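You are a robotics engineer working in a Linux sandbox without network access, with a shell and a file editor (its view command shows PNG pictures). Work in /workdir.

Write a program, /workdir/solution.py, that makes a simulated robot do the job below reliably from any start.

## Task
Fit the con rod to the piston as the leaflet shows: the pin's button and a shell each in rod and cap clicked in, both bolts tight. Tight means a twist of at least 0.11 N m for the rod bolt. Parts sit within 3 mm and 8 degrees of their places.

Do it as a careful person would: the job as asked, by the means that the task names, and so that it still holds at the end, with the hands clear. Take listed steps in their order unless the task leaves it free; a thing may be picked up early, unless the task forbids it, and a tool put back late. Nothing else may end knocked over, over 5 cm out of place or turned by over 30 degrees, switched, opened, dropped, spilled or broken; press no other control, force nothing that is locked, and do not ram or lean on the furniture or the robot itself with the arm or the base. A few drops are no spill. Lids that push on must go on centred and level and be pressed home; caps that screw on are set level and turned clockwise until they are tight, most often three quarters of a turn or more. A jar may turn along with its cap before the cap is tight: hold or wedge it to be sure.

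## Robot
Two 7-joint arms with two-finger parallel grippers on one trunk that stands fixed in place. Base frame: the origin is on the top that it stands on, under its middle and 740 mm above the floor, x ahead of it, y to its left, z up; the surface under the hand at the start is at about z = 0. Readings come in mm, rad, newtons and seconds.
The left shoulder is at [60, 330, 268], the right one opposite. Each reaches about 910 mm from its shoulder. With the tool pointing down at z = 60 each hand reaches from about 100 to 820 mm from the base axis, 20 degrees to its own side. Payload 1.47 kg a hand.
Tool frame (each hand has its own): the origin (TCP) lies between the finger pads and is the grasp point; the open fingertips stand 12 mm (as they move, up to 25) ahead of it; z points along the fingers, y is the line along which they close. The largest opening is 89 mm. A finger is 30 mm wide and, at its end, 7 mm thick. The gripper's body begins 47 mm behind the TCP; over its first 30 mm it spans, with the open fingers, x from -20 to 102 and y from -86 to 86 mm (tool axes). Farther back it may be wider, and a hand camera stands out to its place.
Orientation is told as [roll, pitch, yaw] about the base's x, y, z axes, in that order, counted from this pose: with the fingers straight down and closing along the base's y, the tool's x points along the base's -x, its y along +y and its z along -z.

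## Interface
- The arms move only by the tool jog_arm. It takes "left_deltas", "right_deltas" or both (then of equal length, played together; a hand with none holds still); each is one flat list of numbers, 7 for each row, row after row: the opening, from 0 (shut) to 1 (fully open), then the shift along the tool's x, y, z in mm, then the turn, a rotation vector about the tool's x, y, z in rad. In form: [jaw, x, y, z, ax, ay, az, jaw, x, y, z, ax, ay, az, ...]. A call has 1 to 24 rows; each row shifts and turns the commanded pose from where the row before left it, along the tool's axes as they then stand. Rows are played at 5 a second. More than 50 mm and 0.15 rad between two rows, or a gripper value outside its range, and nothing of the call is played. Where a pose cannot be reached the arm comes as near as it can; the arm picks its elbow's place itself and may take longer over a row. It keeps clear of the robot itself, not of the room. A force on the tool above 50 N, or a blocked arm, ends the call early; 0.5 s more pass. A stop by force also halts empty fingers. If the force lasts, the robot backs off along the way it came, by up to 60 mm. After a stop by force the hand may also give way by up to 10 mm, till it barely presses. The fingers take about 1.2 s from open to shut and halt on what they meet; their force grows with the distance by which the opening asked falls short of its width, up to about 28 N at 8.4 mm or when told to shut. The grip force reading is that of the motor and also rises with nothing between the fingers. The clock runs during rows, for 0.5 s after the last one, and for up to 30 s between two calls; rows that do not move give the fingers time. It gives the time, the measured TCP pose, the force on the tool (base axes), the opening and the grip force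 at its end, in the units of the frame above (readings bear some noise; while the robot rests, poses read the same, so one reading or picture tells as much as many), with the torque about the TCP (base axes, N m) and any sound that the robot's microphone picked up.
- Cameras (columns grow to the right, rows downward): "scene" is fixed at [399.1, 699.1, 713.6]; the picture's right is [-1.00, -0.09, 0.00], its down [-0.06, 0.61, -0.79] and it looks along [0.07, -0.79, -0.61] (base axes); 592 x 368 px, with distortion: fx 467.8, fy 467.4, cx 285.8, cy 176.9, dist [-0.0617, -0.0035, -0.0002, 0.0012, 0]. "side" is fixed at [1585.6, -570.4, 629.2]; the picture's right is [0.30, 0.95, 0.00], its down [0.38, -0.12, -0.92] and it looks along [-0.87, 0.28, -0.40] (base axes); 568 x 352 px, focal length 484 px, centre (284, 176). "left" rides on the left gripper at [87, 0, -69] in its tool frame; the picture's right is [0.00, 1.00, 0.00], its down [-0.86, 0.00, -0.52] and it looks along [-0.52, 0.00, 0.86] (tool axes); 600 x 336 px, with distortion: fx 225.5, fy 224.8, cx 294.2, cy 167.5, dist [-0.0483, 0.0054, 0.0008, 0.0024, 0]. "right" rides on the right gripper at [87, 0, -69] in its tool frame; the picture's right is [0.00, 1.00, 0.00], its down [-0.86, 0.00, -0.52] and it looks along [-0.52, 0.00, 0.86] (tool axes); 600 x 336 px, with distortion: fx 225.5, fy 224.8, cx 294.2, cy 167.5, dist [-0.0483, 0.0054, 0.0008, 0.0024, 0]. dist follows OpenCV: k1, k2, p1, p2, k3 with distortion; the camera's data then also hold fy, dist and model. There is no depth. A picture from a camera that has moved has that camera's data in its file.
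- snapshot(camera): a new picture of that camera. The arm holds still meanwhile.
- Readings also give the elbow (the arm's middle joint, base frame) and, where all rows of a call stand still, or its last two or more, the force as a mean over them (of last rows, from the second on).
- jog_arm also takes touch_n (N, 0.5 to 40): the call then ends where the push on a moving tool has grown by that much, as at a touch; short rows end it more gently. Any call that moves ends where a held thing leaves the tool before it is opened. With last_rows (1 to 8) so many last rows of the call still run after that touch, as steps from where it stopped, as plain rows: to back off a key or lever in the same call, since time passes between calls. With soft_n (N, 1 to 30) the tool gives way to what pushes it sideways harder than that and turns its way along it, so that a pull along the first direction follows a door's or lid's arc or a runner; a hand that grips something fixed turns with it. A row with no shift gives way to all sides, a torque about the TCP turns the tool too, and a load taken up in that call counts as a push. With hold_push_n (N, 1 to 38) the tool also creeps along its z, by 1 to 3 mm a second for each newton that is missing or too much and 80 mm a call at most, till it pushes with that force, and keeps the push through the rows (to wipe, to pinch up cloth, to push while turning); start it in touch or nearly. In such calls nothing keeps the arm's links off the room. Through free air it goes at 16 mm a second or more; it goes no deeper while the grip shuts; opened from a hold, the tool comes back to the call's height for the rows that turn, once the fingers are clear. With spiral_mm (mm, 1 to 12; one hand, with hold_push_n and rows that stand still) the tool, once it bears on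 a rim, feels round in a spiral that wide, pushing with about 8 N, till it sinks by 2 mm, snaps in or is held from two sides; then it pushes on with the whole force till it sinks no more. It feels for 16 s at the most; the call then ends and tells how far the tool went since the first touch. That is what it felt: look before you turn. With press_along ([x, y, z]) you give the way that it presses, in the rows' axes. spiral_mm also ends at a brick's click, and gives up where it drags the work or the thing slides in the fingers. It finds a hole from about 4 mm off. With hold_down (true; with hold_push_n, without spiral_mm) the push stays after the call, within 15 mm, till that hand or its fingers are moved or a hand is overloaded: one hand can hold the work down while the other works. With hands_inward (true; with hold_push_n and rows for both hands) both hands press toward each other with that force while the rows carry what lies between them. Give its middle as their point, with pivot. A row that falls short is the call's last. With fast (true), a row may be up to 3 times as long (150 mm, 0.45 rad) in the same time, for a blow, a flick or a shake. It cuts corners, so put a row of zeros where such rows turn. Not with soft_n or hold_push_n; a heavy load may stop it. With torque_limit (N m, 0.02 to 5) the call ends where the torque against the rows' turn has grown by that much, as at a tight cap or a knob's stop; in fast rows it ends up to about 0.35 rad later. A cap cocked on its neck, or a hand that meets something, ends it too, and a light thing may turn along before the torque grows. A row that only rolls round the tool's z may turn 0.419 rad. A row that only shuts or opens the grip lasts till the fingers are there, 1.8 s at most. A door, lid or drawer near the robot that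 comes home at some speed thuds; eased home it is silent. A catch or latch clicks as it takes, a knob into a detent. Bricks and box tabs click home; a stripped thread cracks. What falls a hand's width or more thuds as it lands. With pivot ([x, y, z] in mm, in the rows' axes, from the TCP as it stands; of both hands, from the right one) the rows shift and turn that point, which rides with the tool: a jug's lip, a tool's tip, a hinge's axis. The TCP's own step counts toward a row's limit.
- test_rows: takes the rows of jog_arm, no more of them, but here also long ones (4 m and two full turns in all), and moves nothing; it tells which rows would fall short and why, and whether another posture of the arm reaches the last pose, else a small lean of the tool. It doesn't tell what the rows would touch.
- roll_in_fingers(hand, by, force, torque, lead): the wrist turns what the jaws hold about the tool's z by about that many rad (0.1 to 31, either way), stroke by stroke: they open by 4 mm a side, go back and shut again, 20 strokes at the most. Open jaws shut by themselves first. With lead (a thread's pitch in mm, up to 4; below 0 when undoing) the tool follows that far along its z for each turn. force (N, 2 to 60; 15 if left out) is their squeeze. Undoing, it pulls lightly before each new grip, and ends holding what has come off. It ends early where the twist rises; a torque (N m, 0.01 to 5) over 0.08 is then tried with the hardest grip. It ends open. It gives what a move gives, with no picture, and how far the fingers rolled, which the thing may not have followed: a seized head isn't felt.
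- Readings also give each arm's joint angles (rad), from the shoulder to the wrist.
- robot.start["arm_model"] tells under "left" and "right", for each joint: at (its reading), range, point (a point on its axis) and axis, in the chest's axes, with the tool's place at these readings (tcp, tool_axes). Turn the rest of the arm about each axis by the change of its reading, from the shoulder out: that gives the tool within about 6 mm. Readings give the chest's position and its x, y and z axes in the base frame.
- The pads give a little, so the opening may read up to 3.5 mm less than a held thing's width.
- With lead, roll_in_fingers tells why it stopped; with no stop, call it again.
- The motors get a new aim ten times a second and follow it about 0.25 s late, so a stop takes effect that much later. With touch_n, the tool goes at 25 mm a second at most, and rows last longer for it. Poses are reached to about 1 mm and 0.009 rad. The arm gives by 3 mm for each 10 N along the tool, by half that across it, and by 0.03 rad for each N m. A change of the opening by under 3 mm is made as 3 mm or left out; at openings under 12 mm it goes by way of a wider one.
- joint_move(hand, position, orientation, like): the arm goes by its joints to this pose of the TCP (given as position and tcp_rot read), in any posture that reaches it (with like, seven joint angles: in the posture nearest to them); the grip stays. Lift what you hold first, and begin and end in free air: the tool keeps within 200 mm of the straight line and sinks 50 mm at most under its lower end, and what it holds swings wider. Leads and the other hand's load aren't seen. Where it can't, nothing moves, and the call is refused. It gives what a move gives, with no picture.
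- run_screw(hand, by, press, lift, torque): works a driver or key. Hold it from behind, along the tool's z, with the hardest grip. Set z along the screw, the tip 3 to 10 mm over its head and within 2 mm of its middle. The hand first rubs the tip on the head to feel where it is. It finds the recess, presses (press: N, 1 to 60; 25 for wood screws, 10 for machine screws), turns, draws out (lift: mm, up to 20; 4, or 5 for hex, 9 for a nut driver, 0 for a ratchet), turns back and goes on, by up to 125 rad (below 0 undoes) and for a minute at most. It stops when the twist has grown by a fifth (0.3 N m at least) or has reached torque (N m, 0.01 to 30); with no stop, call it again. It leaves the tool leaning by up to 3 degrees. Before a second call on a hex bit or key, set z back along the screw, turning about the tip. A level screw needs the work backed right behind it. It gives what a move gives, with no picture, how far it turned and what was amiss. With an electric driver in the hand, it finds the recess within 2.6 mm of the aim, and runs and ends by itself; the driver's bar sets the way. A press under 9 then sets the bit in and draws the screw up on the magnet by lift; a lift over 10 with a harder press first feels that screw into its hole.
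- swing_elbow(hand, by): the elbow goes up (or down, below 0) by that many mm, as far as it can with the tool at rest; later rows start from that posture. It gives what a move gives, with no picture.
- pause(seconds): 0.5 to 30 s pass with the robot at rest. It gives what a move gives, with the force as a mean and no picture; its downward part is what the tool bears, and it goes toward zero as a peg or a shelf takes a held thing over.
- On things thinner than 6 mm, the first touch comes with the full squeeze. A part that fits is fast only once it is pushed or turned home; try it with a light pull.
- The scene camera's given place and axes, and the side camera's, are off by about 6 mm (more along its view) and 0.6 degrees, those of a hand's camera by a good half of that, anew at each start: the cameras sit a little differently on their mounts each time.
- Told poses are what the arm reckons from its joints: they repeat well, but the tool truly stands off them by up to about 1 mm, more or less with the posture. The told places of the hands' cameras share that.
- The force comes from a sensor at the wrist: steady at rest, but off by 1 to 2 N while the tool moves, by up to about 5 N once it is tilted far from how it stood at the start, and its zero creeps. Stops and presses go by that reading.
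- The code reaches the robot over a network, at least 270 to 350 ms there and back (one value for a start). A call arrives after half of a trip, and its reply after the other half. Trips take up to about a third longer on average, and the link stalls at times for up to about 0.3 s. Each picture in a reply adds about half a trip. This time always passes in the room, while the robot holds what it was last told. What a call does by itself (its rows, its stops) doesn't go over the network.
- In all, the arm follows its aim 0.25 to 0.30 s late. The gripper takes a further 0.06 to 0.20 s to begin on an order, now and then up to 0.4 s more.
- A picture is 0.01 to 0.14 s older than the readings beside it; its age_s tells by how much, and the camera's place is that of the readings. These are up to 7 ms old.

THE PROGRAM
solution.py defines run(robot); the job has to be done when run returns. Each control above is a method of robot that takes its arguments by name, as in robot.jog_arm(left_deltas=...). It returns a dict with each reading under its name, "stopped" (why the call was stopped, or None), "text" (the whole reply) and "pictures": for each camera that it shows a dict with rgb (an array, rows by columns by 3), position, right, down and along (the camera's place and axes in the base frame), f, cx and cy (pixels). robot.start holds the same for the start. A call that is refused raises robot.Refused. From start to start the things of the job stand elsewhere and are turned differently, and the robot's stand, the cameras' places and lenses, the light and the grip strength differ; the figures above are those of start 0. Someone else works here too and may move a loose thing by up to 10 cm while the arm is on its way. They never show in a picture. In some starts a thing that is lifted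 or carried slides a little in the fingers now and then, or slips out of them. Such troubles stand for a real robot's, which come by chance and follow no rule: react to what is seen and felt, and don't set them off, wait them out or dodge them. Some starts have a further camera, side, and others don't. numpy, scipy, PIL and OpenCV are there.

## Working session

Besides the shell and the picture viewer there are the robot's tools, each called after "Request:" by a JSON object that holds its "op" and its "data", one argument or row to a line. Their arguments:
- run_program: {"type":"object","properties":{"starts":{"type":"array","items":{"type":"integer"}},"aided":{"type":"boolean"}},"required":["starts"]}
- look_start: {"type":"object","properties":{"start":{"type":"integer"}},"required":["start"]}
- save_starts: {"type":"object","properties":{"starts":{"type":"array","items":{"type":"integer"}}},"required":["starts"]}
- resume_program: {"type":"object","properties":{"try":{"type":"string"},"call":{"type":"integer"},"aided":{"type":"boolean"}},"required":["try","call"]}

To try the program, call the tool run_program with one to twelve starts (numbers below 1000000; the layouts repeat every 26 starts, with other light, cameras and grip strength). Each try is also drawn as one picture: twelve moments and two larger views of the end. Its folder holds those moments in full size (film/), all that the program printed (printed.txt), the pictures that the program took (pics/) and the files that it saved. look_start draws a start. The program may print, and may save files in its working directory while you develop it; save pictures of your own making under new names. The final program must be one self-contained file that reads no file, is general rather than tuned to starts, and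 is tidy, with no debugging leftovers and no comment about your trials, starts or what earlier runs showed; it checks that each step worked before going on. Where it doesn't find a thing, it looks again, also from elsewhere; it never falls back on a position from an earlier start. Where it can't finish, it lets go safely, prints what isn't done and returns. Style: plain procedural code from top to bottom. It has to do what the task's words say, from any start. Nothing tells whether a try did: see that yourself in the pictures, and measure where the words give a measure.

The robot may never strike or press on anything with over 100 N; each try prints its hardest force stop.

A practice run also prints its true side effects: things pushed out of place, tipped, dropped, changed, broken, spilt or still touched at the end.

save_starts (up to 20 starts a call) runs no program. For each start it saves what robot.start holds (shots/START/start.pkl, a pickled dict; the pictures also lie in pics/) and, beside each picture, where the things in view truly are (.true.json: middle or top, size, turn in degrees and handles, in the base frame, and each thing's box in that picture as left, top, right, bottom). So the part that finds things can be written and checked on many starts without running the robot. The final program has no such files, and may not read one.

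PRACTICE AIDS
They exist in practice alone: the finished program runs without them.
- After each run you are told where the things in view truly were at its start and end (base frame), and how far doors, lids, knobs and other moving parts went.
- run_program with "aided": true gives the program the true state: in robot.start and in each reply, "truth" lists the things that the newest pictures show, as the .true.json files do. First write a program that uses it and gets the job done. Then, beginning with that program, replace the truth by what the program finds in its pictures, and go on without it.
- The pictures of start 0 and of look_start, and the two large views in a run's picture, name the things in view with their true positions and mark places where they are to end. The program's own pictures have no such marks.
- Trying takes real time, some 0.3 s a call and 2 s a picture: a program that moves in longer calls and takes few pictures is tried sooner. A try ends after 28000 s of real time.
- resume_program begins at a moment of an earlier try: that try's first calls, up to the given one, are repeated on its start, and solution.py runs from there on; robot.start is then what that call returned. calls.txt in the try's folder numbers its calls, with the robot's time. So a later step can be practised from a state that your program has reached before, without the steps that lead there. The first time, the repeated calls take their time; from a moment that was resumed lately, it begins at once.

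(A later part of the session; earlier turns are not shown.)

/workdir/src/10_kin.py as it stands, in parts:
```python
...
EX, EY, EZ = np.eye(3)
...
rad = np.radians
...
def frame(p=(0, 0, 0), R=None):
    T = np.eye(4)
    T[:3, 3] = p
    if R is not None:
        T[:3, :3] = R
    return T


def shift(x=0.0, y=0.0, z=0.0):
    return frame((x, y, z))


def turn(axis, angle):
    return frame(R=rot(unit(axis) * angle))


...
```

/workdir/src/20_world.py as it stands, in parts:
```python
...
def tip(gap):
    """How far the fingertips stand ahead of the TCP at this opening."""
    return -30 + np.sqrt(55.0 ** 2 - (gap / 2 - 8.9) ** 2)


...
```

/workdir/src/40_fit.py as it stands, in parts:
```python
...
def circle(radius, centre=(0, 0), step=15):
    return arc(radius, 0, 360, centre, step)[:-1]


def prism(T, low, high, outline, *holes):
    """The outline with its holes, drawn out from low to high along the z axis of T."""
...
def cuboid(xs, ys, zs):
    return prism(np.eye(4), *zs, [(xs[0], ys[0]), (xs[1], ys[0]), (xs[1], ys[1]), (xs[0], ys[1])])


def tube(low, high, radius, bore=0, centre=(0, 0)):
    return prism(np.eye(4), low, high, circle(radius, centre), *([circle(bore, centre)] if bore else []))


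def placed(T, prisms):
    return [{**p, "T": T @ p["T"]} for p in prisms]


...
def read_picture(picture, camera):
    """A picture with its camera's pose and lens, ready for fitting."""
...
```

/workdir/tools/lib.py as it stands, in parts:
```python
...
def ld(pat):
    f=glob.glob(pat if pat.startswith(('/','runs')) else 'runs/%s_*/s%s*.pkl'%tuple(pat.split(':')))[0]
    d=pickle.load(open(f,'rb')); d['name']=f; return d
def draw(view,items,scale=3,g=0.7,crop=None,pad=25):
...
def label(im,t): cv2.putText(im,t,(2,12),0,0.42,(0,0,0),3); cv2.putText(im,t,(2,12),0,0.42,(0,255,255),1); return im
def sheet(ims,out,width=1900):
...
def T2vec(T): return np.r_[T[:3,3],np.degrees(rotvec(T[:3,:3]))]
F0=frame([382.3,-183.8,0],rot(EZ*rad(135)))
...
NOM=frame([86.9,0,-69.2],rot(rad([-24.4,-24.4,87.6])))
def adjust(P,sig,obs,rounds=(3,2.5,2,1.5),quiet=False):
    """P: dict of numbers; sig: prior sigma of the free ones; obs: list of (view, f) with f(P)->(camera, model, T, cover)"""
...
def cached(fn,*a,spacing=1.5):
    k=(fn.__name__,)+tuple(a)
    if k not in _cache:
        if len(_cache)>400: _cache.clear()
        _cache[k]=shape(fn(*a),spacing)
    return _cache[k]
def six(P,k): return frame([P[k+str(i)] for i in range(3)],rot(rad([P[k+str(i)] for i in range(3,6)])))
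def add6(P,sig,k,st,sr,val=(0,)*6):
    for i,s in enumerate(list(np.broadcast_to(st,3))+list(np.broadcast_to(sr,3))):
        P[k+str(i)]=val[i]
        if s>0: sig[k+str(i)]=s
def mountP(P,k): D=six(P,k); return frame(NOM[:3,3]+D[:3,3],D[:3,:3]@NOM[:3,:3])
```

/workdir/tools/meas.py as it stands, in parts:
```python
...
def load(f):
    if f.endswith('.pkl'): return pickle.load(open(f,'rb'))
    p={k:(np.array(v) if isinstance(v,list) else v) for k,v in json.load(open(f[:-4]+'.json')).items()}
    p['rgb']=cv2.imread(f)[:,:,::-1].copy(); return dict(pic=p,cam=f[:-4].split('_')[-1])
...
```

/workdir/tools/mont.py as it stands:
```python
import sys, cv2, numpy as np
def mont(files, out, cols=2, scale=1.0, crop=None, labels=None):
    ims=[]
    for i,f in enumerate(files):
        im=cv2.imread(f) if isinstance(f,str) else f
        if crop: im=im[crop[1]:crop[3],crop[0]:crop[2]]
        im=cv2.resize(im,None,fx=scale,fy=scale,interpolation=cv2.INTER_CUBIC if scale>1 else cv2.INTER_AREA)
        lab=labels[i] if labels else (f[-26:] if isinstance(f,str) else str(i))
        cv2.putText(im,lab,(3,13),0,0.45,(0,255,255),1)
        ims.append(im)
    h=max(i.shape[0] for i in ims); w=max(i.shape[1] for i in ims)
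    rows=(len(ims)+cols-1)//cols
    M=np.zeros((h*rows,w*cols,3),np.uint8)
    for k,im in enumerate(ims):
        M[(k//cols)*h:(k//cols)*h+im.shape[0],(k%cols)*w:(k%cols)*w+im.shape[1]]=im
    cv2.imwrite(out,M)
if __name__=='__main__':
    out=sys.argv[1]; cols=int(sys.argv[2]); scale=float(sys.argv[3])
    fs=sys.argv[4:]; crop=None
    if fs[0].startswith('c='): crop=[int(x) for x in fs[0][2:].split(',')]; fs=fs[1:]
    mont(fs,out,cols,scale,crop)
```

```bash
cd /workdir && cat tools/t3.py && cat tools/t1.py | head -60; for d in runs/00[6-9]* runs/01*; do echo $d; ls $d/*.pkl | xargs -n1 basename | tr '\n' ' '; echo; done; ls shots/0 shots/0/pics; cat shots/0/pics/000_scene.true.json | head -50
```

```text
exec(open('/workdir/tools/lib.py').read())
def fing(gap,rw,rt,rl,r0,pw,pt,pl,bw,bt,b0,t0):
    y,t=gap/2,tip(gap)+t0; out=[]
    for s in (-1,1):
        out+=[cuboid((-rw,rw),(s*y,s*(y+rt)),(t-rl,t-r0)),cuboid((-pw,pw),(s*(y+rt),s*(y+pt)),(t-pl,t)),cuboid((-bw,bw),(s*(y+pt),s*(y+bt)),(t-pl-20,t-b0))]
    return out
def link(gap): return [prism(ALONG_X,-15,15,circle(9,(s*(gap/2+11),tip(gap)-48))) for s in (-1,1)]+[cuboid((-15,15),(-90,90),(-70,tip(gap)-44))]
def fixt(ax,ay,az,sx,sy,sr,sz,p0,p1,pv,l0,lz0,lz1,k0,k1,kv,kz,c0,c1,cv,rr,rz):
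    out=[cuboid((-ax,ax),(-ay,ay),(0,az)),tube(az,rz,rr,42)]
    for s in (-1,1):
        out+=[tube(az,sz,sr,0,(s*sx,t*sy)) for t in (-1,1)]
        out+=[cuboid((s*p0,s*p1),(-pv,pv),(az,lz1)),cuboid((s*l0,s*p0),(-pv,pv),(lz0,lz1)),cuboid((s*k0,s*k1),(-kv,kv),(lz1,kz))]
        out+=[cuboid((s*c0,s*c1),(t*cv,t*kv),(lz1,kz)) for t in (-1,1)]
    return out
PISTON=[tube(10,37,42),cuboid((-18,18),(-33,44),(30,70))]+[prism(np.eye(4),37,78,np.r_[arc(42,a-50,a+50),arc(37,a+50,a-50)]) for a in (0,180)]
P=dict(rw=14.3,rt=2,rl=36.5,r0=0.7,pw=15,pt=7,pl=37.7,bw=7.3,bt=13.6,b0=9.8,t0=0); keys=list(P)
sig=dict(rw=.5,rl=1,r0=.5,pw=.3,pt=.5,pl=1,bw=3,bt=1,b0=3)
Q=dict(ax=95,ay=55,az=10,sx=82,sy=43,sr=8,sz=12,p0=55,p1=70,pv=15,l0=30,lz0=162,lz1=170,k0=46,k1=72,kv=17.5,kz=182,c0=33,c1=44,cv=13,rr=48,rz=20); qk=list(Q)
P.update(Q); sig.update({k:2 for k in Q})
add6(P,sig,'left',3,.3,(-1.8,.5,4.4,0,0,0)); add6(P,sig,'right',3,.3,(-.7,1.4,-1.5,0,0,0)); add6(P,sig,'F',(1,1,0),(0,0,.3))
obs=[]; L=[]
for f in sorted(glob.glob('runs/00[5-9]*/s0*.pkl')+glob.glob('runs/01[3-6]*/s0*.pkl')):
    d=pickle.load(open(f,'rb')); h=d['cam']
    if h not in HANDS: continue
    g=d['gap'][h] if isinstance(d['gap'],dict) else d['gap']; v=read_picture(d['pic'],NOM); tool=d['pose'][h] if isinstance(d['pose'],dict) else d['pose']
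    if not any(k in f for k in ('held','pre','_in','shown','taken','_at','over','cap_t','home','rolled')) and d['pic']['along'][2]<-0.8:
        def fn(P,h=h,g=g): return mountP(P,h),cached(fing,g,*[P[k] for k in keys]),np.eye(4),link(g)
        obs.append((v,fn))
    if ('007_' in f and 'fix' in f) or any(k in f for k in ('rod_look','rod_done','bore','pin_look','button_look','shell_done','dowel_done','bolt_look','pin_done','rolled')) and '014_' not in f:
        k='_%d_'%len(obs); add6(P,sig,k,.4,.08); cov=placed(tool,fing(g,*[P[k] for k in keys])+link(g))+placed(F0,PISTON)
        def fn(P,h=h,tool=tool,k=k,cov=cov): return tool@six(P,k)@mountP(P,h),cached(fixt,*[P[k] for k in qk],spacing=2.5),F0@six(P,'F'),cov
        obs.append((v,fn)); L.append((len(obs)-1,f[5:8]+f[-16:-4]))
print(len(obs),len(L))
P=adjust(P,sig,obs,(6,4,3,2,2,1.5)); pickle.dump(P,open('/tmp/P3.pkl','wb'))
ims=[]
for i,l in [L[j] for j in (0,1,3,5,7,8)]:
    v,fn=obs[i]; C,m,T,c=fn(P); v['camera']=C; ims.append(label(draw(v,[(m,T,c)],scale=2.2,g=.7,pad=8),str(l)))
sheet(ims,'v/a.png')
exec(open('/workdir/tools/lib.py').read())
def fing(gap,rw,rt,rl,r0,pw,pt,pl,bw,bt,b0,t0):
    y,t=gap/2,tip(gap)+t0; out=[]
    for s in (-1,1):
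        out+=[cuboid((-rw,rw),(s*y,s*(y+rt)),(t-rl,t-r0)),cuboid((-pw,pw),(s*(y+rt),s*(y+pt)),(t-pl,t)),cuboid((-bw,bw),(s*(y+pt),s*(y+bt)),(t-pl-20,t-b0))]
    return out
def link(gap): return [prism(ALONG_X,-15,15,circle(9,(s*(gap/2+11),tip(gap)-48))) for s in (-1,1)]+[cuboid((-15,15),(-90,90),(-70,tip(gap)-44))]
P=dict(rw=14.5,rt=1.5,rl=37.5,r0=0.5,pw=15,pt=6,pl=38,bw=9,bt=11.5,b0=12,t0=0); keys=list(P)
sig=dict(rw=.5,rt=.3,rl=1,r0=.5,pw=.3,pt=.5,pl=1,bw=3,bt=1,b0=3)
add6(P,sig,'left',3,.3,(.5,-.8,3.5,0,0,0)); add6(P,sig,'right',3,.3,(1,0,-1.5,0,0,0))
obs=[]; L=[]
for f in sorted(glob.glob('runs/00[5-9]*/s0*.pkl')+glob.glob('runs/01[3-6]*/s0*.pkl')):
    d=pickle.load(open(f,'rb')); h=d['cam']
    if h not in HANDS or any(k in f for k in ('held','pre','_in','shown','taken','_at','over','cap_t','home','rolled')): continue
    if d['pic']['along'][2]>-0.8: continue
    g=d['gap'][h] if isinstance(d['gap'],dict) else d['gap']
    def fn(P,h=h,g=g): return mountP(P,h),cached(fing,g,*[P[k] for k in keys]),np.eye(4),link(g)
    obs.append((read_picture(d['pic'],NOM),fn)); L.append((f[5:8]+f[-16:-4],h,g))
print(len(obs),[(h[0],round(g)) for _,h,g in L])
P=adjust(P,sig,obs,(4,3,3,2,2,1.5))
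ims=[]
for (v,fn),l in list(zip(obs,L))[::max(1,len(obs)//6)][:6]:
    C,m,T,c=fn(P); v['camera']=C; ims.append(label(draw(v,[(m,T,c)],scale=3,g=.5,crop=[140,180,450,336]),str(l)))
sheet(ims,'v/a.png')
runs/006_start0
s001_gside2.pkl s002_gside.pkl s003_gback.pkl s004_gback89.pkl s005_gback60.pkl s006_own60.pkl s007_gback40.pkl s008_own40.pkl s009_gback24.pkl s010_own24.pkl s011_gback10.pkl s012_own10.pkl s013_gback0.pkl s014_own0.pkl s015_gdiag40.pkl s016_gside0.pkl s017_conrod.pkl s018_conrod.pkl s019_conrod.pkl s020_conrod.pkl s021_rodcap.pkl s022_copperbearingshell.pkl s023_copperbearingshell.pkl 
runs/007_start0
s001_fix-90_90.pkl s002_fix-90_60.pkl s003_fix0_60.pkl s004_fix90_60.pkl s005_fix180_60.pkl s006_fix-45_45.pkl s007_fix45_45.pkl s008_fix-90_40.pkl s009_fix-90_75.pkl s010_fix0_60.pkl s011_pin.pkl s012_pin.pkl s013_strip.pkl s014_button.pkl s015_bolt.pkl s016_bolt.pkl s017_mast.pkl 
runs/008_start0
s001_rod_look.pkl s002_rod_held.pkl s003_rod_over.pkl s004_rod_pre.pkl s005_rod_in.pkl s006_rod_done.pkl s007_bore.pkl s008_pin_look.pkl s009_pin_held.pkl s010_pin_pre.pkl s011_pin_in.pkl 
runs/009_start0
s001_push_pre.pkl s002_pushed.pkl s003_pin_done.pkl s004_button_look.pkl s005_button_held.pkl s006_button_pre.pkl s007_button_in.pkl s008_button_home.pkl 
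runs/010_start0

runs/011_start0
s001_back.pkl 
runs/012_start0

runs/013_start0
s001_dowel_look.pkl s002_dowel_held.pkl s003_dowel_pre.pkl s004_dowel_in.pkl s005_dowel_free.pkl s006_dowel_done.pkl s007_dowel_look.pkl s008_dowel_held.pkl s009_dowel_pre.pkl s010_dowel_in.pkl s011_dowel_free.pkl s012_dowel_done.pkl s013_shell_look.pkl s014_shell_held.pkl s015_shell_pre.pkl s016_shell_in.pkl s017_shell_free.pkl s018_shell_done.pkl 
runs/014_start0
s001_shell_look.pkl s002_shell_held.pkl s003_shell_pre.pkl s004_shell_in.pkl s005_shell_free.pkl s006_shell_done.pkl s007_cap_look.pkl s008_cap_held.pkl s009_cap_shown.pkl s010_cap_look.pkl s011_cap_at.pkl s012_cap_taken.pkl s013_cap_given.pkl s014_cap_pre.pkl s015_cap_in.pkl s016_cap_done.pkl 
runs/015_start0
s001_cap_pre.pkl s002_cap_t.pkl s003_cap_in.pkl s004_cap_done.pkl s005_bolt_look.pkl s006_bolt_held.pkl s007_bolt_pre.pkl s008_bolt_in.pkl 
runs/016_start0
s001_bolt_in.pkl s002_bolt_free.pkl s003_over.pkl s004_rolled.pkl s005_rolled.pkl s006_rolled.pkl 
shots/0:
pics
start.pkl

shots/0/pics:
000_left.json
000_left.png
000_left.true.json
000_right.json
000_right.png
000_right.true.json
000_scene.json
000_scene.png
000_scene.true.json
000_side.json
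000_side.png
000_side.true.json
{"time_s": 0.0, "things": [{"name": "con rod", "centre": [558.0, -296.0, 12.0], "size": [85.0, 24.0, 158.0], "yaw": 38.0, "tilt": 90, "foot_top_z": [0.0, 24.0], "box": [231, 131, 277, 171]}, {"name": "gudgeon pin", "centre": [312.0, 0.0, 26.0], "size": [24.0, 24.0, 64.0], "yaw": 135.0, "tilt": 90, "foot_top_z": [13.0, 39.0], "box": [341, 221, 369, 244]}, {"name": "rod cap", "centre": [756.0, -351.0, 17.0], "size": [85.0, 24.0, 34.0], "yaw": 142.0, "tilt": 0, "foot_top_z": [0.0, 34.0], "box": [179, 124, 202, 147]}, {"name": "ring dowel", "centre": [226.0, -247.0, 8.0], "size": [12.0, 11.0, 16.0], "yaw": 140.0, "tilt": 0, "foot_top_z": [0.0, 16.0], "box": [383, 167, 389, 175]}, {"name": "ring dowel", "centre": [98.0, 160.0, 8.0], "size": [12.0, 11.0, 16.0], "yaw": 62.0, "tilt": 0, "foot_top_z": [0.0, 16.0], "box": [467, 302, 476, 313]}, {"name": "pin button", "centre": [392.0, -16.0, 10.0], "size": [24.0, 24.0, 20.0], "yaw": -61.0, "tilt": 0, "foot_top_z": [0.0, 20.0], "box": [311, 223, 322, 235]}, {"name": "copper bearing shell", "centre": [462.0, -362.0, 13.0], "size": [50.0, 22.0, 25.0], "yaw": 91.0, "tilt": 0, "foot_top_z": [0.0, 25.0], "box": [292, 131, 301, 146]}, {"name": "bright bearing shell", "centre": [493.0, -473.0, 13.0], "size": [50.0, 22.0, 25.0], "yaw": 122.0, "tilt": 0, "foot_top_z": [0.0, 25.0], "box": [281, 110, 296, 124]}, {"name": "rod bolt", "centre": [286.0, -64.0, 6.0], "size": [16.0, 16.0, 62.0], "yaw": -26.0, "tilt": 85, "foot_top_z": [-6.0, 19.0], "box": [362, 210, 369, 225]}, {"name": "rod bolt", "centre": [485.0, -121.0, 6.0], "size": [16.0, 16.0, 62.0], "yaw": 53.0, "tilt": 85, "foot_top_z": [-6.0, 19.0], "box": [266, 194, 292, 202]}, {"name": "leaflet", "centre": [357.0, -551.0, 133.0], "size": [420.0, 193.0, 265.0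], "yaw": 137.0, "tilt": 0, "foot_top_z": [0.0, 265.0], "box": [267, 19, 410, 153]}, {"name": "slipper piston", "centre": [382.0, -184.0, 45.0], "size": [84.0, 66.0, 84.0], "yaw": 135.0, "tilt": 90, "foot_top_z": [12.0, 78.0], "box": [307, 150, 339, 190]}]}ls: cannot access 'runs/010_start0/*.pkl': No such file or directory
basename: missing operand
Try 'basename --help' for more information.
ls: cannot access 'runs/012_start0/*.pkl': No such file or directory
basename: missing operand
Try 'basename --help' for more information.
```

View /workdir/start0/pics/000_scene.png

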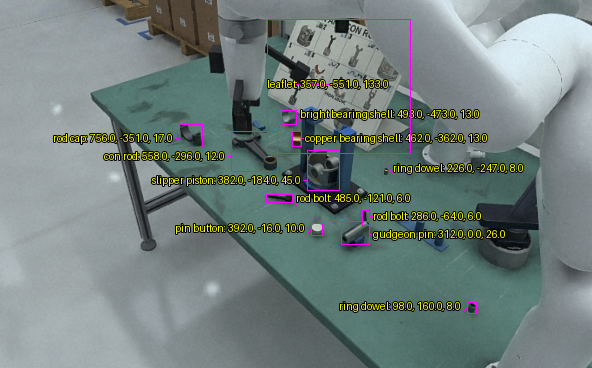

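```bash
cd /workdir && cat tools/vw.py; python3 tools/vw.py v/a.png 3 1.05 runs/006_start0/s01[7-9]*.pkl runs/006_start0/s02*.pkl runs/007_start0/s01[1-6]*.pkl runs/013_start0/s001*.pkl runs/013_start0/s013*.pkl
```

```text
import sys,pickle,glob,cv2,numpy as np,os
sys.path.insert(0,os.path.dirname(__file__))
from mont import mont
# vw.py out cols scale [c=..] [g=gamma] pkls
out=sys.argv[1]; cols=int(sys.argv[2]); scale=float(sys.argv[3]); fs=sys.argv[4:]; crop=None; g=1
while fs[0][1]=='=':
    if fs[0][0]=='c': crop=[int(x) for x in fs[0][2:].split(',')]
    if fs[0][0]=='g': g=float(fs[0][2:])
    fs=fs[1:]
ims=[(255*(pickle.load(open(f,'rb'))['pic']['rgb'][:,:,::-1]/255.)**g).astype(np.uint8) for f in fs]
mont(ims,out,cols,scale,crop,[os.path.basename(f)[:-4] for f in fs])
```

View /workdir/v/a.png

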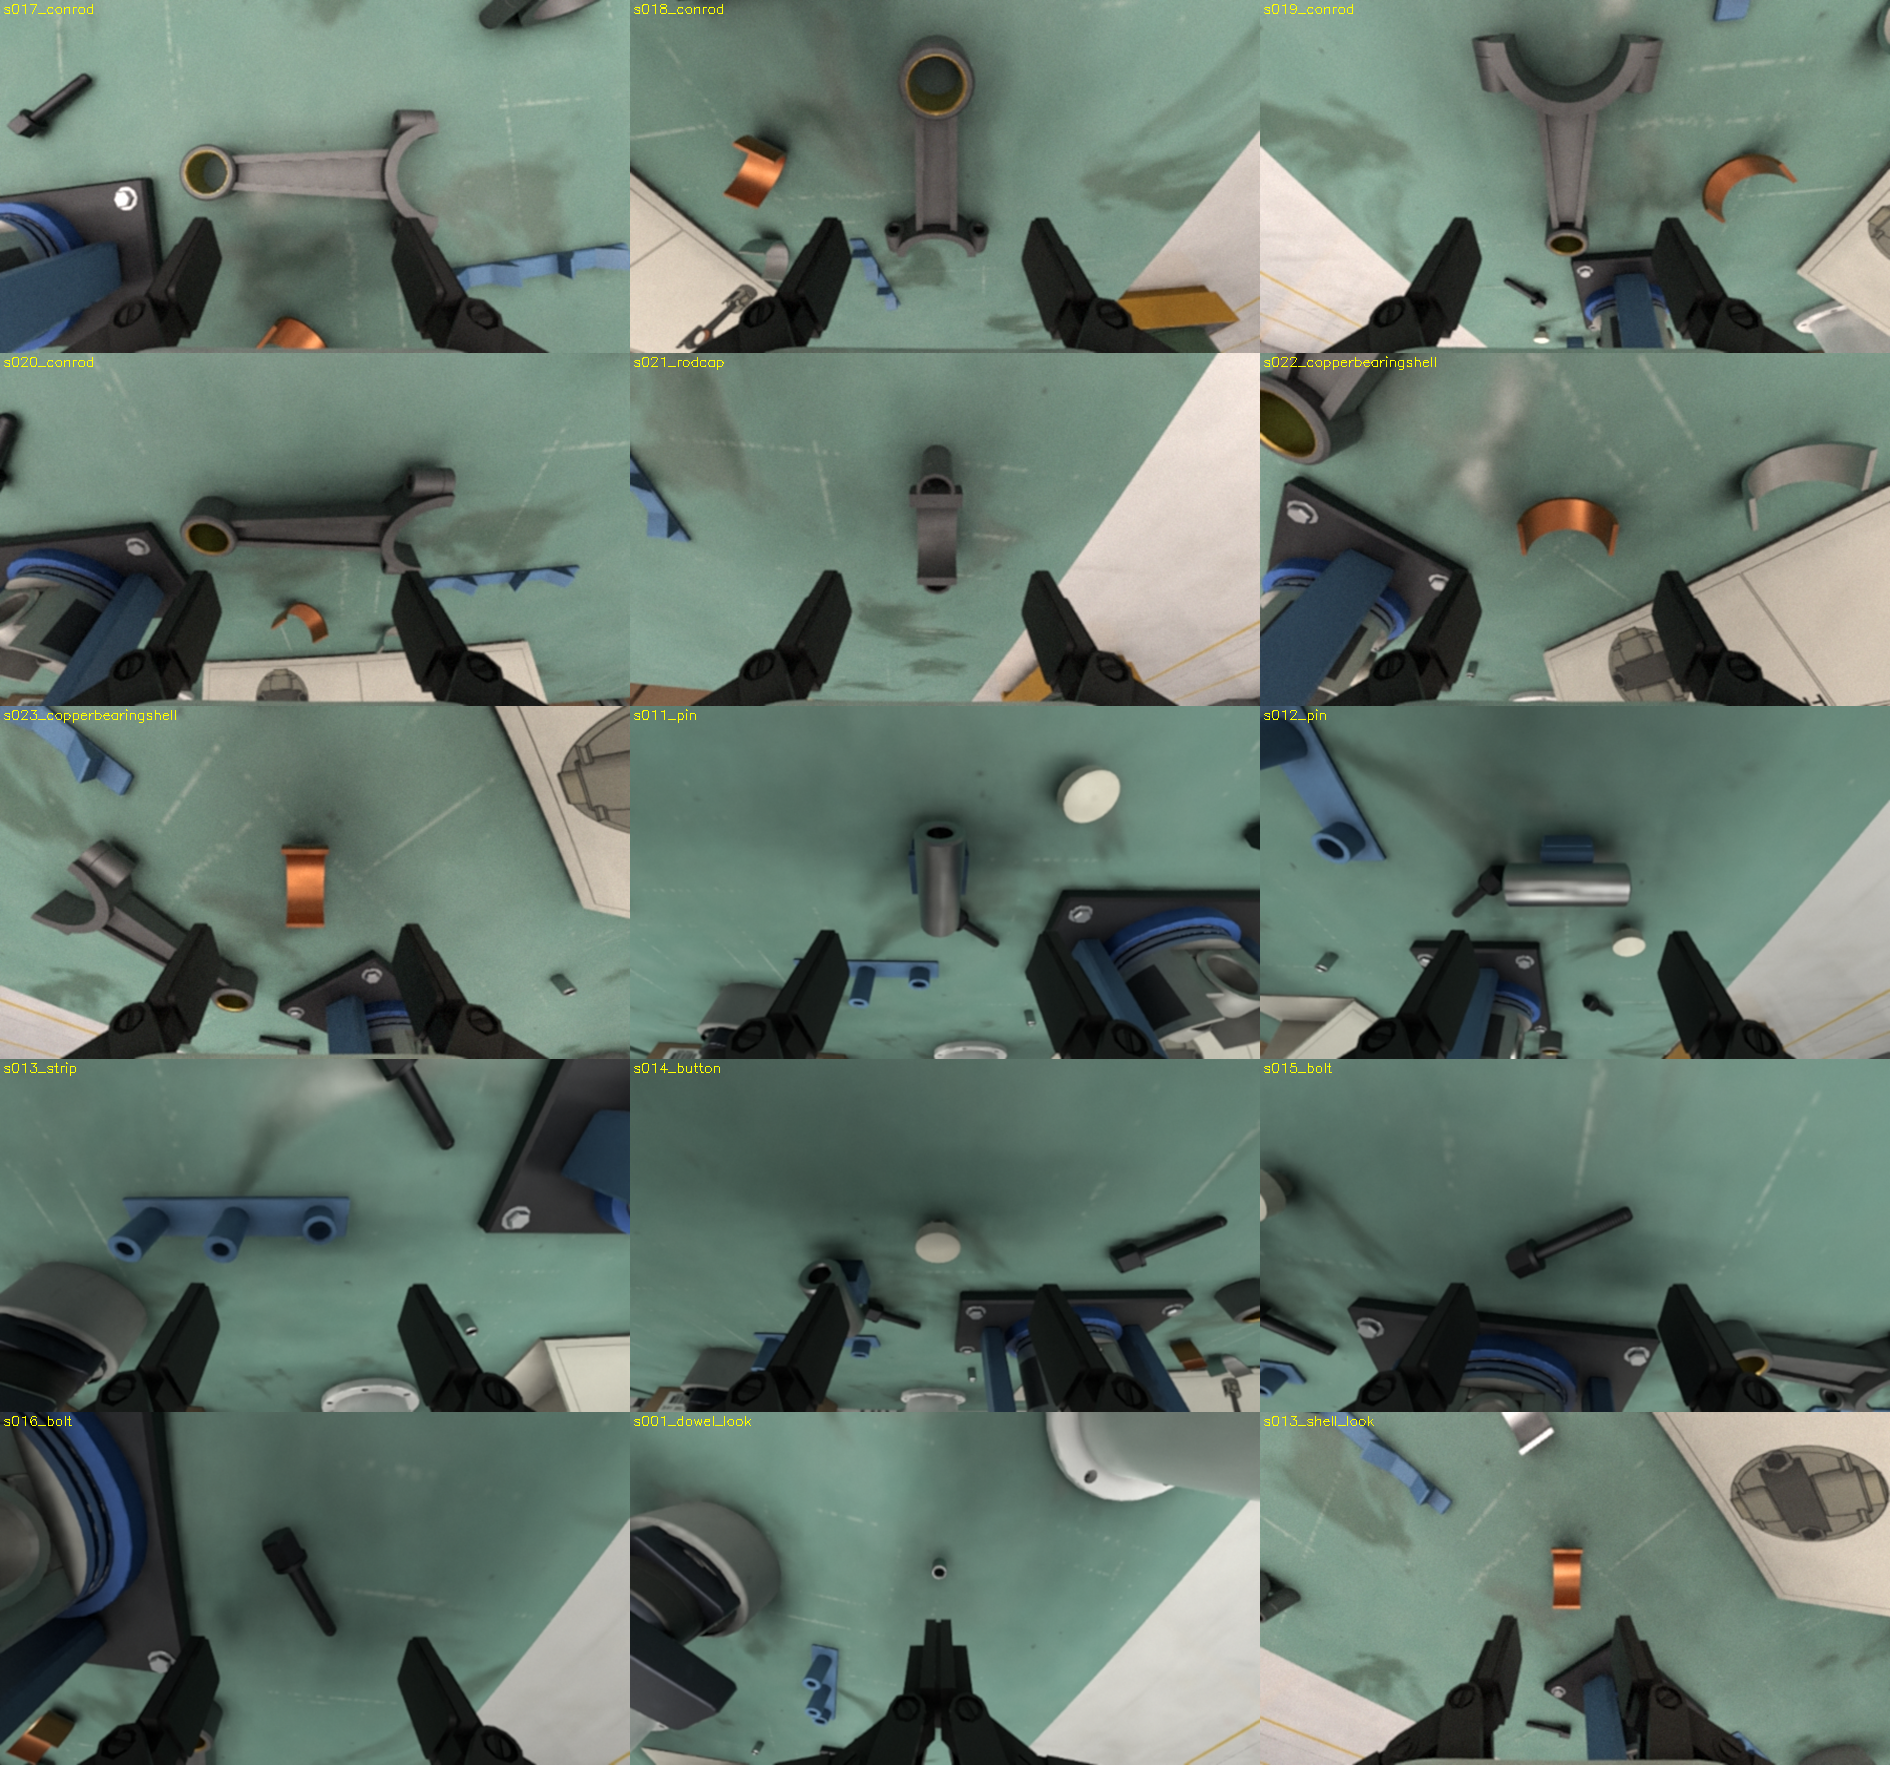

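```bash
cd /workdir && python3 tools/vw.py v/a.png 3 2.2 c=150,20,440,260 g=0.6 runs/006_start0/s01[79]*.pkl runs/006_start0/s02[01]*.pkl runs/014_start0/s00[3789]*.pkl runs/014_start0/s01[0136]*.pkl
```

```text
(no output)
```

View /workdir/v/a.png

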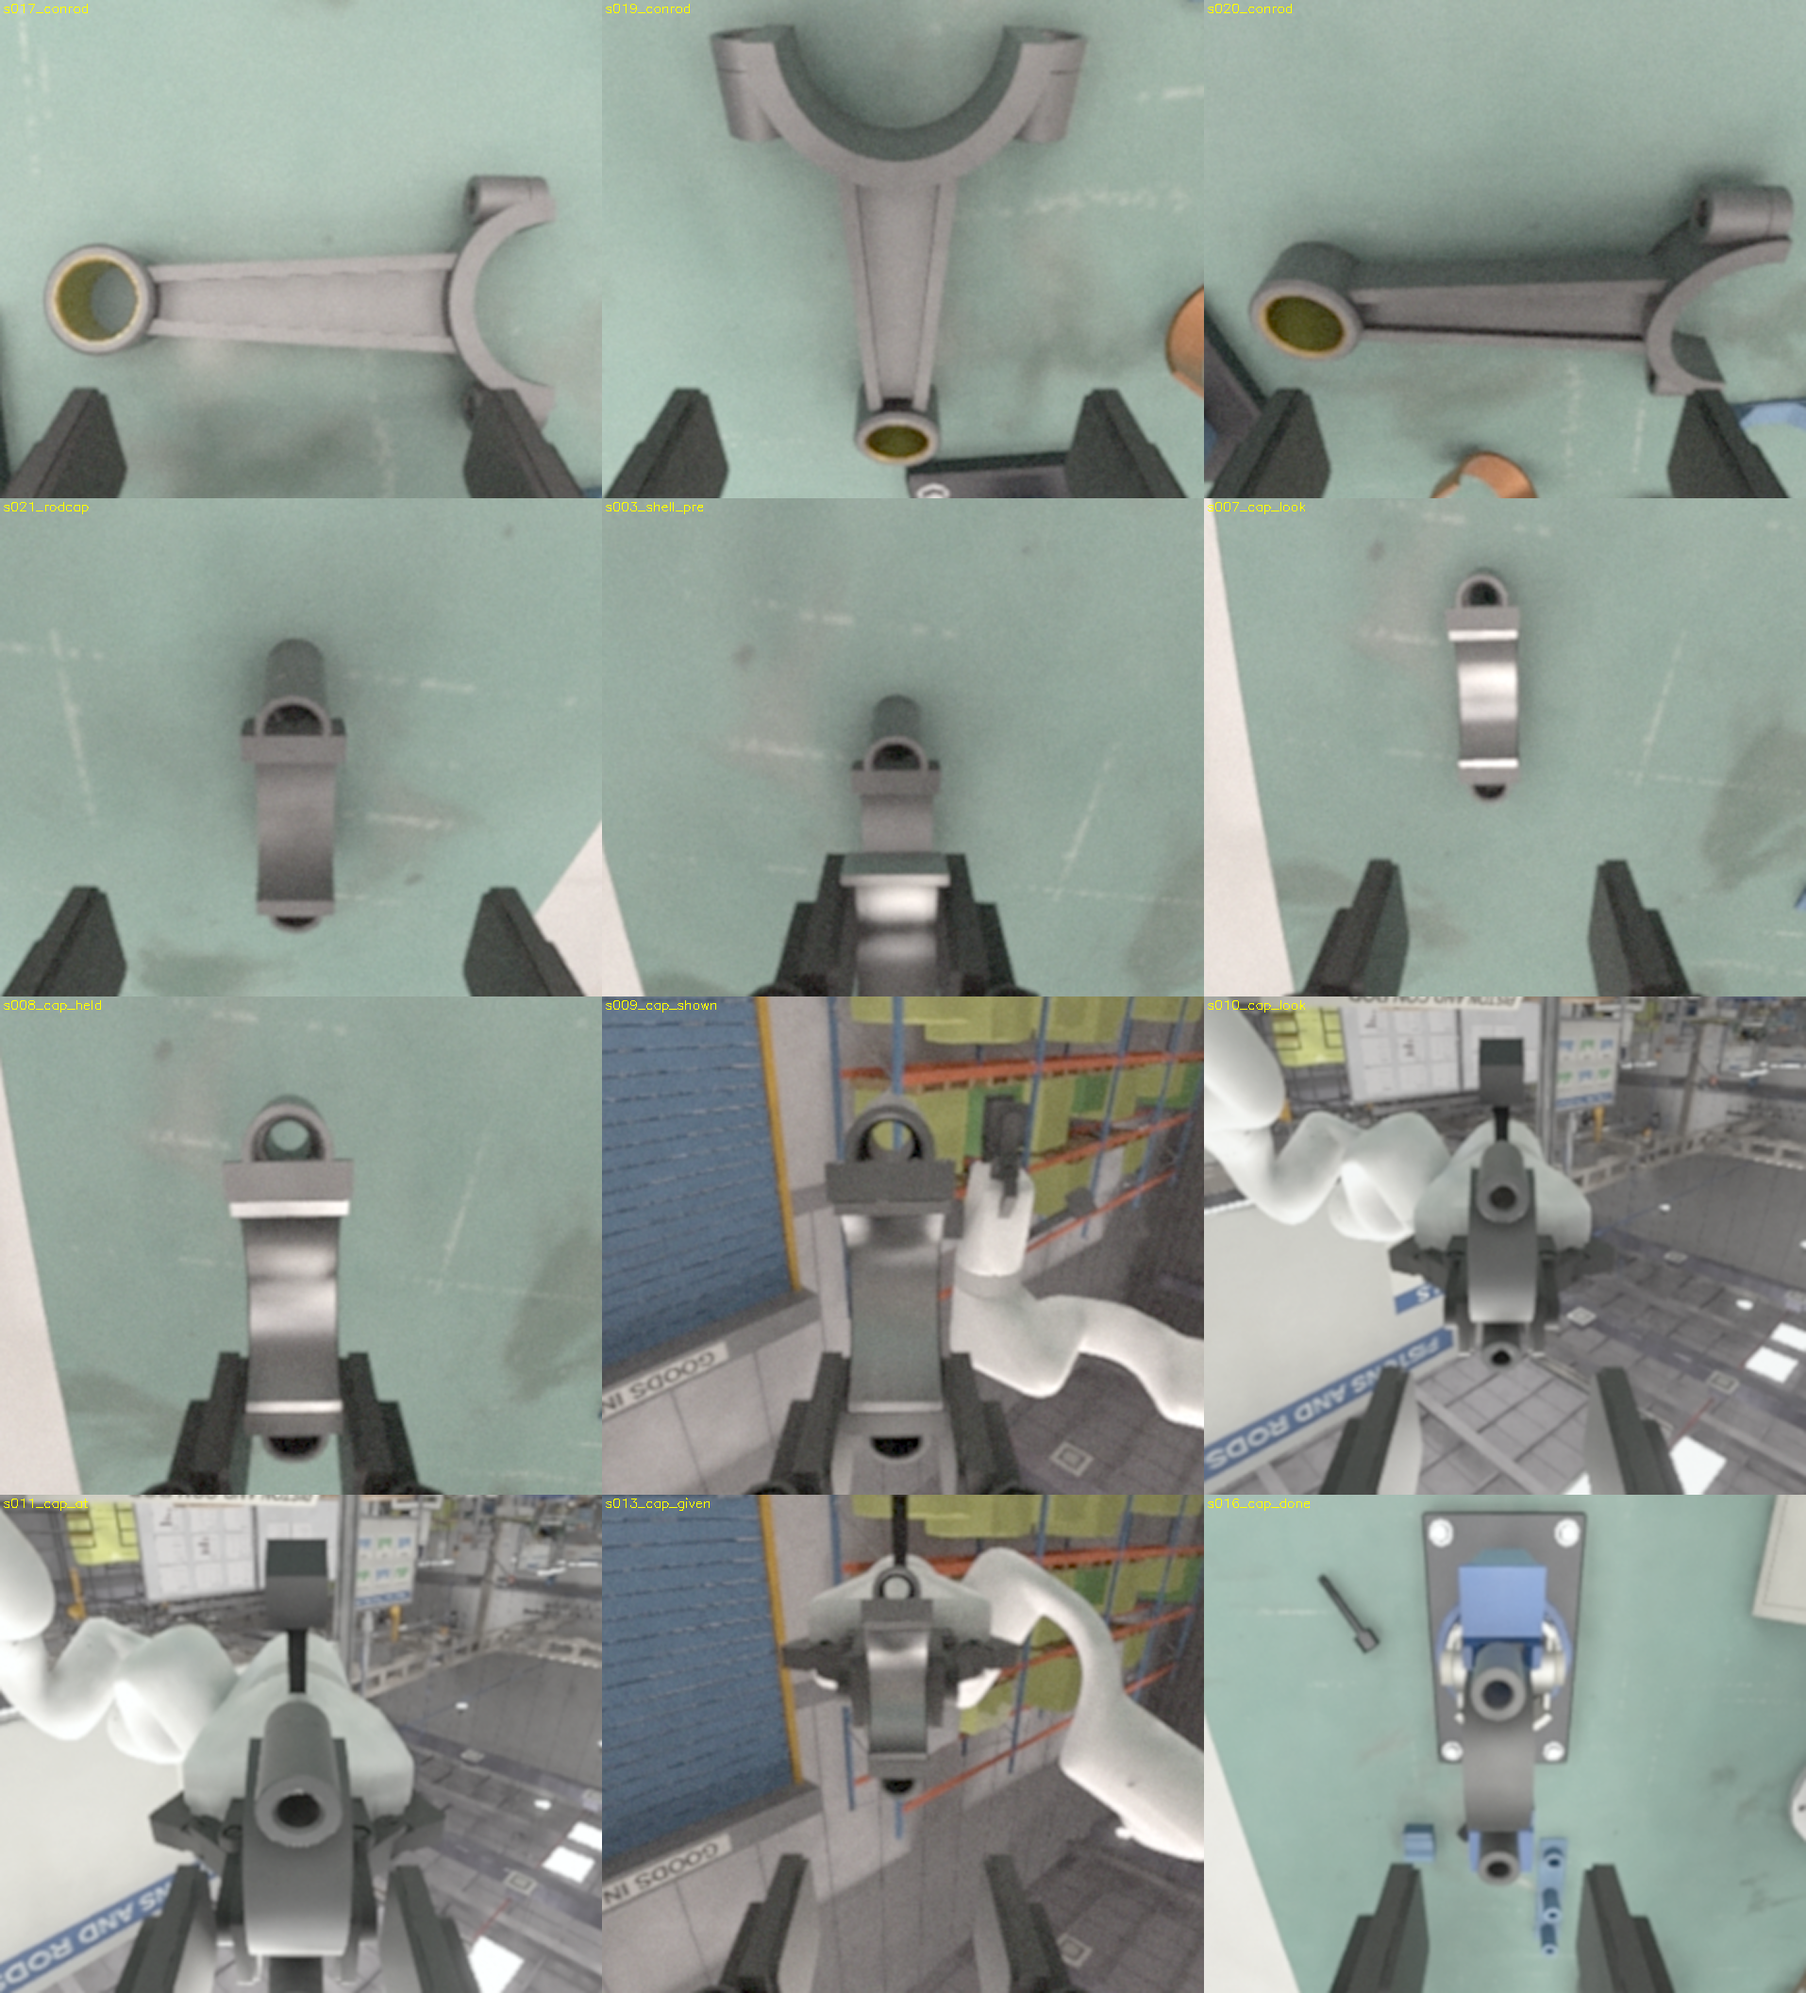

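```bash
cd /workdir && cat > tools/t4.py <<'EOF'
exec(open('/workdir/tools/lib.py').read())
P3=pickle.load(open('/tmp/P3.pkl','rb'))
def fing(gap):
    y,t=gap/2,tip(gap); out=[]
    for s in (-1,1):
        out+=[cuboid((-14.5,14.5),(s*y,s*(y+2)),(t-36.3,t+0.5)),cuboid((-15.4,15.4),(s*(y+2),s*(y+6.9)),(t-37.5,t)),cuboid((-7.7,7.7),(s*(y+6.9),s*(y+13.65)),(t-57,t-9.65))]
    return out+[prism(ALONG_X,-15,15,circle(9,(s*(gap/2+11),tip(gap)-48))) for s in (-1,1)]+[cuboid((-15,15),(-90,90),(-70,tip(gap)-44))]
def half(ro,ri,w,s): return prism(ALONG_Y,-w,w,np.r_[arc(ro,0,180*s,step=10),arc(ri,180*s,0,step=10)])
def rod(ro,ri,w,bx,br,bl,L,so,si,sw,a,b,f,t,web):
    z0,z1=-28,-L+12
    out=[half(ro,ri,w,-1),prism(ALONG_Y,-sw,sw,circle(so,(0,-L)),circle(si,(0,-L))),prism(ALONG_Y,-web,web,[(-a+f,z0),(a-f,z0),(b-f,z1-0),(f-b,z1-0)])]
    for s in (-1,1):
        out+=[tube(-bl,-6,br,4,(s*bx,0)),tube(-6,0,br,6.2,(s*bx,0)),prism(ALONG_Y,-t,t,[(s*a,z0),(s*(a-f),z0),(s*(b-f),z1),(s*b,z1)])]
    return out
def cap(ro,ri,w,bx,br,cl,cb,ch):
    return [half(ro,ri,w,1)]+[tube(z0,z1,br,r,(s*bx,0)) for s in (-1,1) for z0,z1,r in ((0,10,cb),(10,cl,ch))]
def shell(ho,hi,hw): return [half(ho,hi,hw,-1)]
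def pin(pr,pb,pl): return [tube(-pl,pl,pr,pb)]
def button(tr,th,ts): return [tube(0,th,ts),tube(th,20,tr)]
def dowel(dr,db): return [tube(0,16,dr,db)]
def bolt(hr,hl,kr,kl): return [prism(np.eye(4),0,hl,circle(hr,step=60)),tube(-kl,0,kr)]
P=dict(ro=33,ri=25,w=12,bx=34,br=8.5,bl=24,L=140,so=17.5,si=12.2,sw=12,a=15,b=10.5,f=3.5,t=8,web=3,cl=34,cb=6.2,ch=4.2,ho=25,hi=22.5,hw=11,pr=12,pb=6,pl=32,tr=12,th=12,ts=6,dr=6,db=4,hr=8,hl=14,kr=3.8,kl=48)
import inspect
args=lambda fn:list(inspect.signature(fn).parameters)
sig={k:1 for k in P}; sig.update(t=2,th=3,web=2)
add6(P,sig,'left',.2,.05,[P3['left%d'%i] for i in range(6)]); add6(P,sig,'right',.2,.05,[P3['right%d'%i] for i in range(6)])
Z=lambda d:turn(EZ,rad(d)); X=lambda d:turn(EX,rad(d))
obs=[];L=[]
def add(tag,fn,T,st,sr,pics,held=False):
    add6(P,sig,'_'+tag,st,sr)
    for p in pics:
        d=ld(p); h=d['cam']; g=d['gap'][h] if isinstance(d['gap'],dict) else d['gap']; tool=d['pose'][h] if isinstance(d['pose'],dict) else d['pose']
        v=read_picture(d['pic'],NOM); k='_%d_'%len(obs); add6(P,sig,k,.3,.06); cov=placed(tool,fing(g))
        def f(P,h=h,tool=tool,k=k,cov=cov):
            D=six(P,'_'+tag); return tool@six(P,k)@mountP(P,h),cached(fn,*[P[a] for a in args(fn)],spacing=1.),frame(T[:3,3]+D[:3,3],D[:3,:3]@T[:3,:3]),cov
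        obs.append((v,f)); L.append(tag+p)
add('rod',rod,shift(558,-296,12)@Z(38)@X(90)@shift(z=79),(1,1,0),(0,0,1),['006:017','006:018','006:019','006:020','008:001','006:023'])
add('cap',cap,shift(756,-351,34)@Z(142)@X(180),(1,1,.5),(0,0,1),['006:021'])
add('cu',shell,shift(462,-362,25)@Z(91),(1,1,.3),(2,2,1),['006:022','006:023','006:019','013:013'])
add('ag',shell,shift(493,-473,25)@Z(122),(1,1,.3),(2,2,1),['006:022','014:001'])
add('pin',pin,F0@shift(180,-80,26)@X(90),1,(0,0,1),['007:011','007:012','008:008'])
add('but',button,shift(392,-16,0),(1,1,0),0,['007:011','007:012','007:014','009:004'])
add('dow',dowel,shift(226,-247,0),(1,1,0),0,['007:012','007:013','006:023'])
add('dow2',dowel,shift(98,160,0),(1,1,0),0,['013:001'])
P=adjust(P,sig,obs,(4,3,2,2,1.5)); pickle.dump(P,open('/tmp/P4.pkl','wb'))
for t in ('rod','cap','cu','ag','pin','but','dow','dow2'): print(t,T2vec(six(P,'_'+t)))
ims=[]
for (v,fn),l in zip(obs,L):
    C,m,T,c=fn(P); v['camera']=C; ims.append(label(draw(v,[(m,T,c)],scale=3,g=.6,pad=10),str(l)))
sheet(ims,'v/a.png')
EOF
time python3 tools/t4.py
```

```text
ro=32.31±0.11  ri=25.14±0.09  w=11.72±0.08  bx=33.69±0.17  br=8.04±0.14  bl=21.70±0.18  L=138.73±0.24  so=16.97±0.13  si=12.25±0.11  sw=11.20±0.20  a=15.44±0.14  b=10.35±0.14  f=4.39±0.13  t=6.78±0.14  web=3.00±1.97  cl=33.55±0.68  cb=6.39±0.21  ch=3.97±0.56  ho=24.99±0.07  hi=22.35±0.07  hw=10.95±0.06  pr=11.80±0.07  pb=5.75±0.15  pl=30.82±0.14  tr=11.87±0.05  th=11.96±0.21  ts=4.65±0.35  dr=5.81±0.11  db=3.76±0.21  hr=8.00±1.00  hl=14.00±1.00  kr=3.80±1.00  kl=48.00±1.00  left0=-1.43±0.15  left1=0.60±0.15  left2=4.29±0.17  left3=0.12±0.04  left4=0.02±0.04  left5=-0.16±0.05  right0=-0.13±0.14  right1=1.24±0.13  right2=-1.41±0.16  right3=-0.06±0.04  right4=-0.15±0.04  right5=-0.13±0.04 rms 0.27
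rod [-0.99  0.19  0.    0.    0.   -0.27]
cap [ 0.01 -0.09 -0.19  0.    0.   -0.08]
cu [ 0.26 -0.07 -0.38  0.08 -0.17 -0.38]
ag [ 0.3   0.93 -0.2  -0.15  0.07  0.35]
pin [-0.16 -0.94 -0.46  0.    0.    0.13]
but [-0.77  0.39  0.    0.    0.    0.  ]
dow [0.63 0.34 0.   0.   0.   0.  ]
dow2 [0.01 0.25 0.   0.   0.   0.  ]
real	0m9.868s
user	0m10.361s
sys	0m0.351s
```

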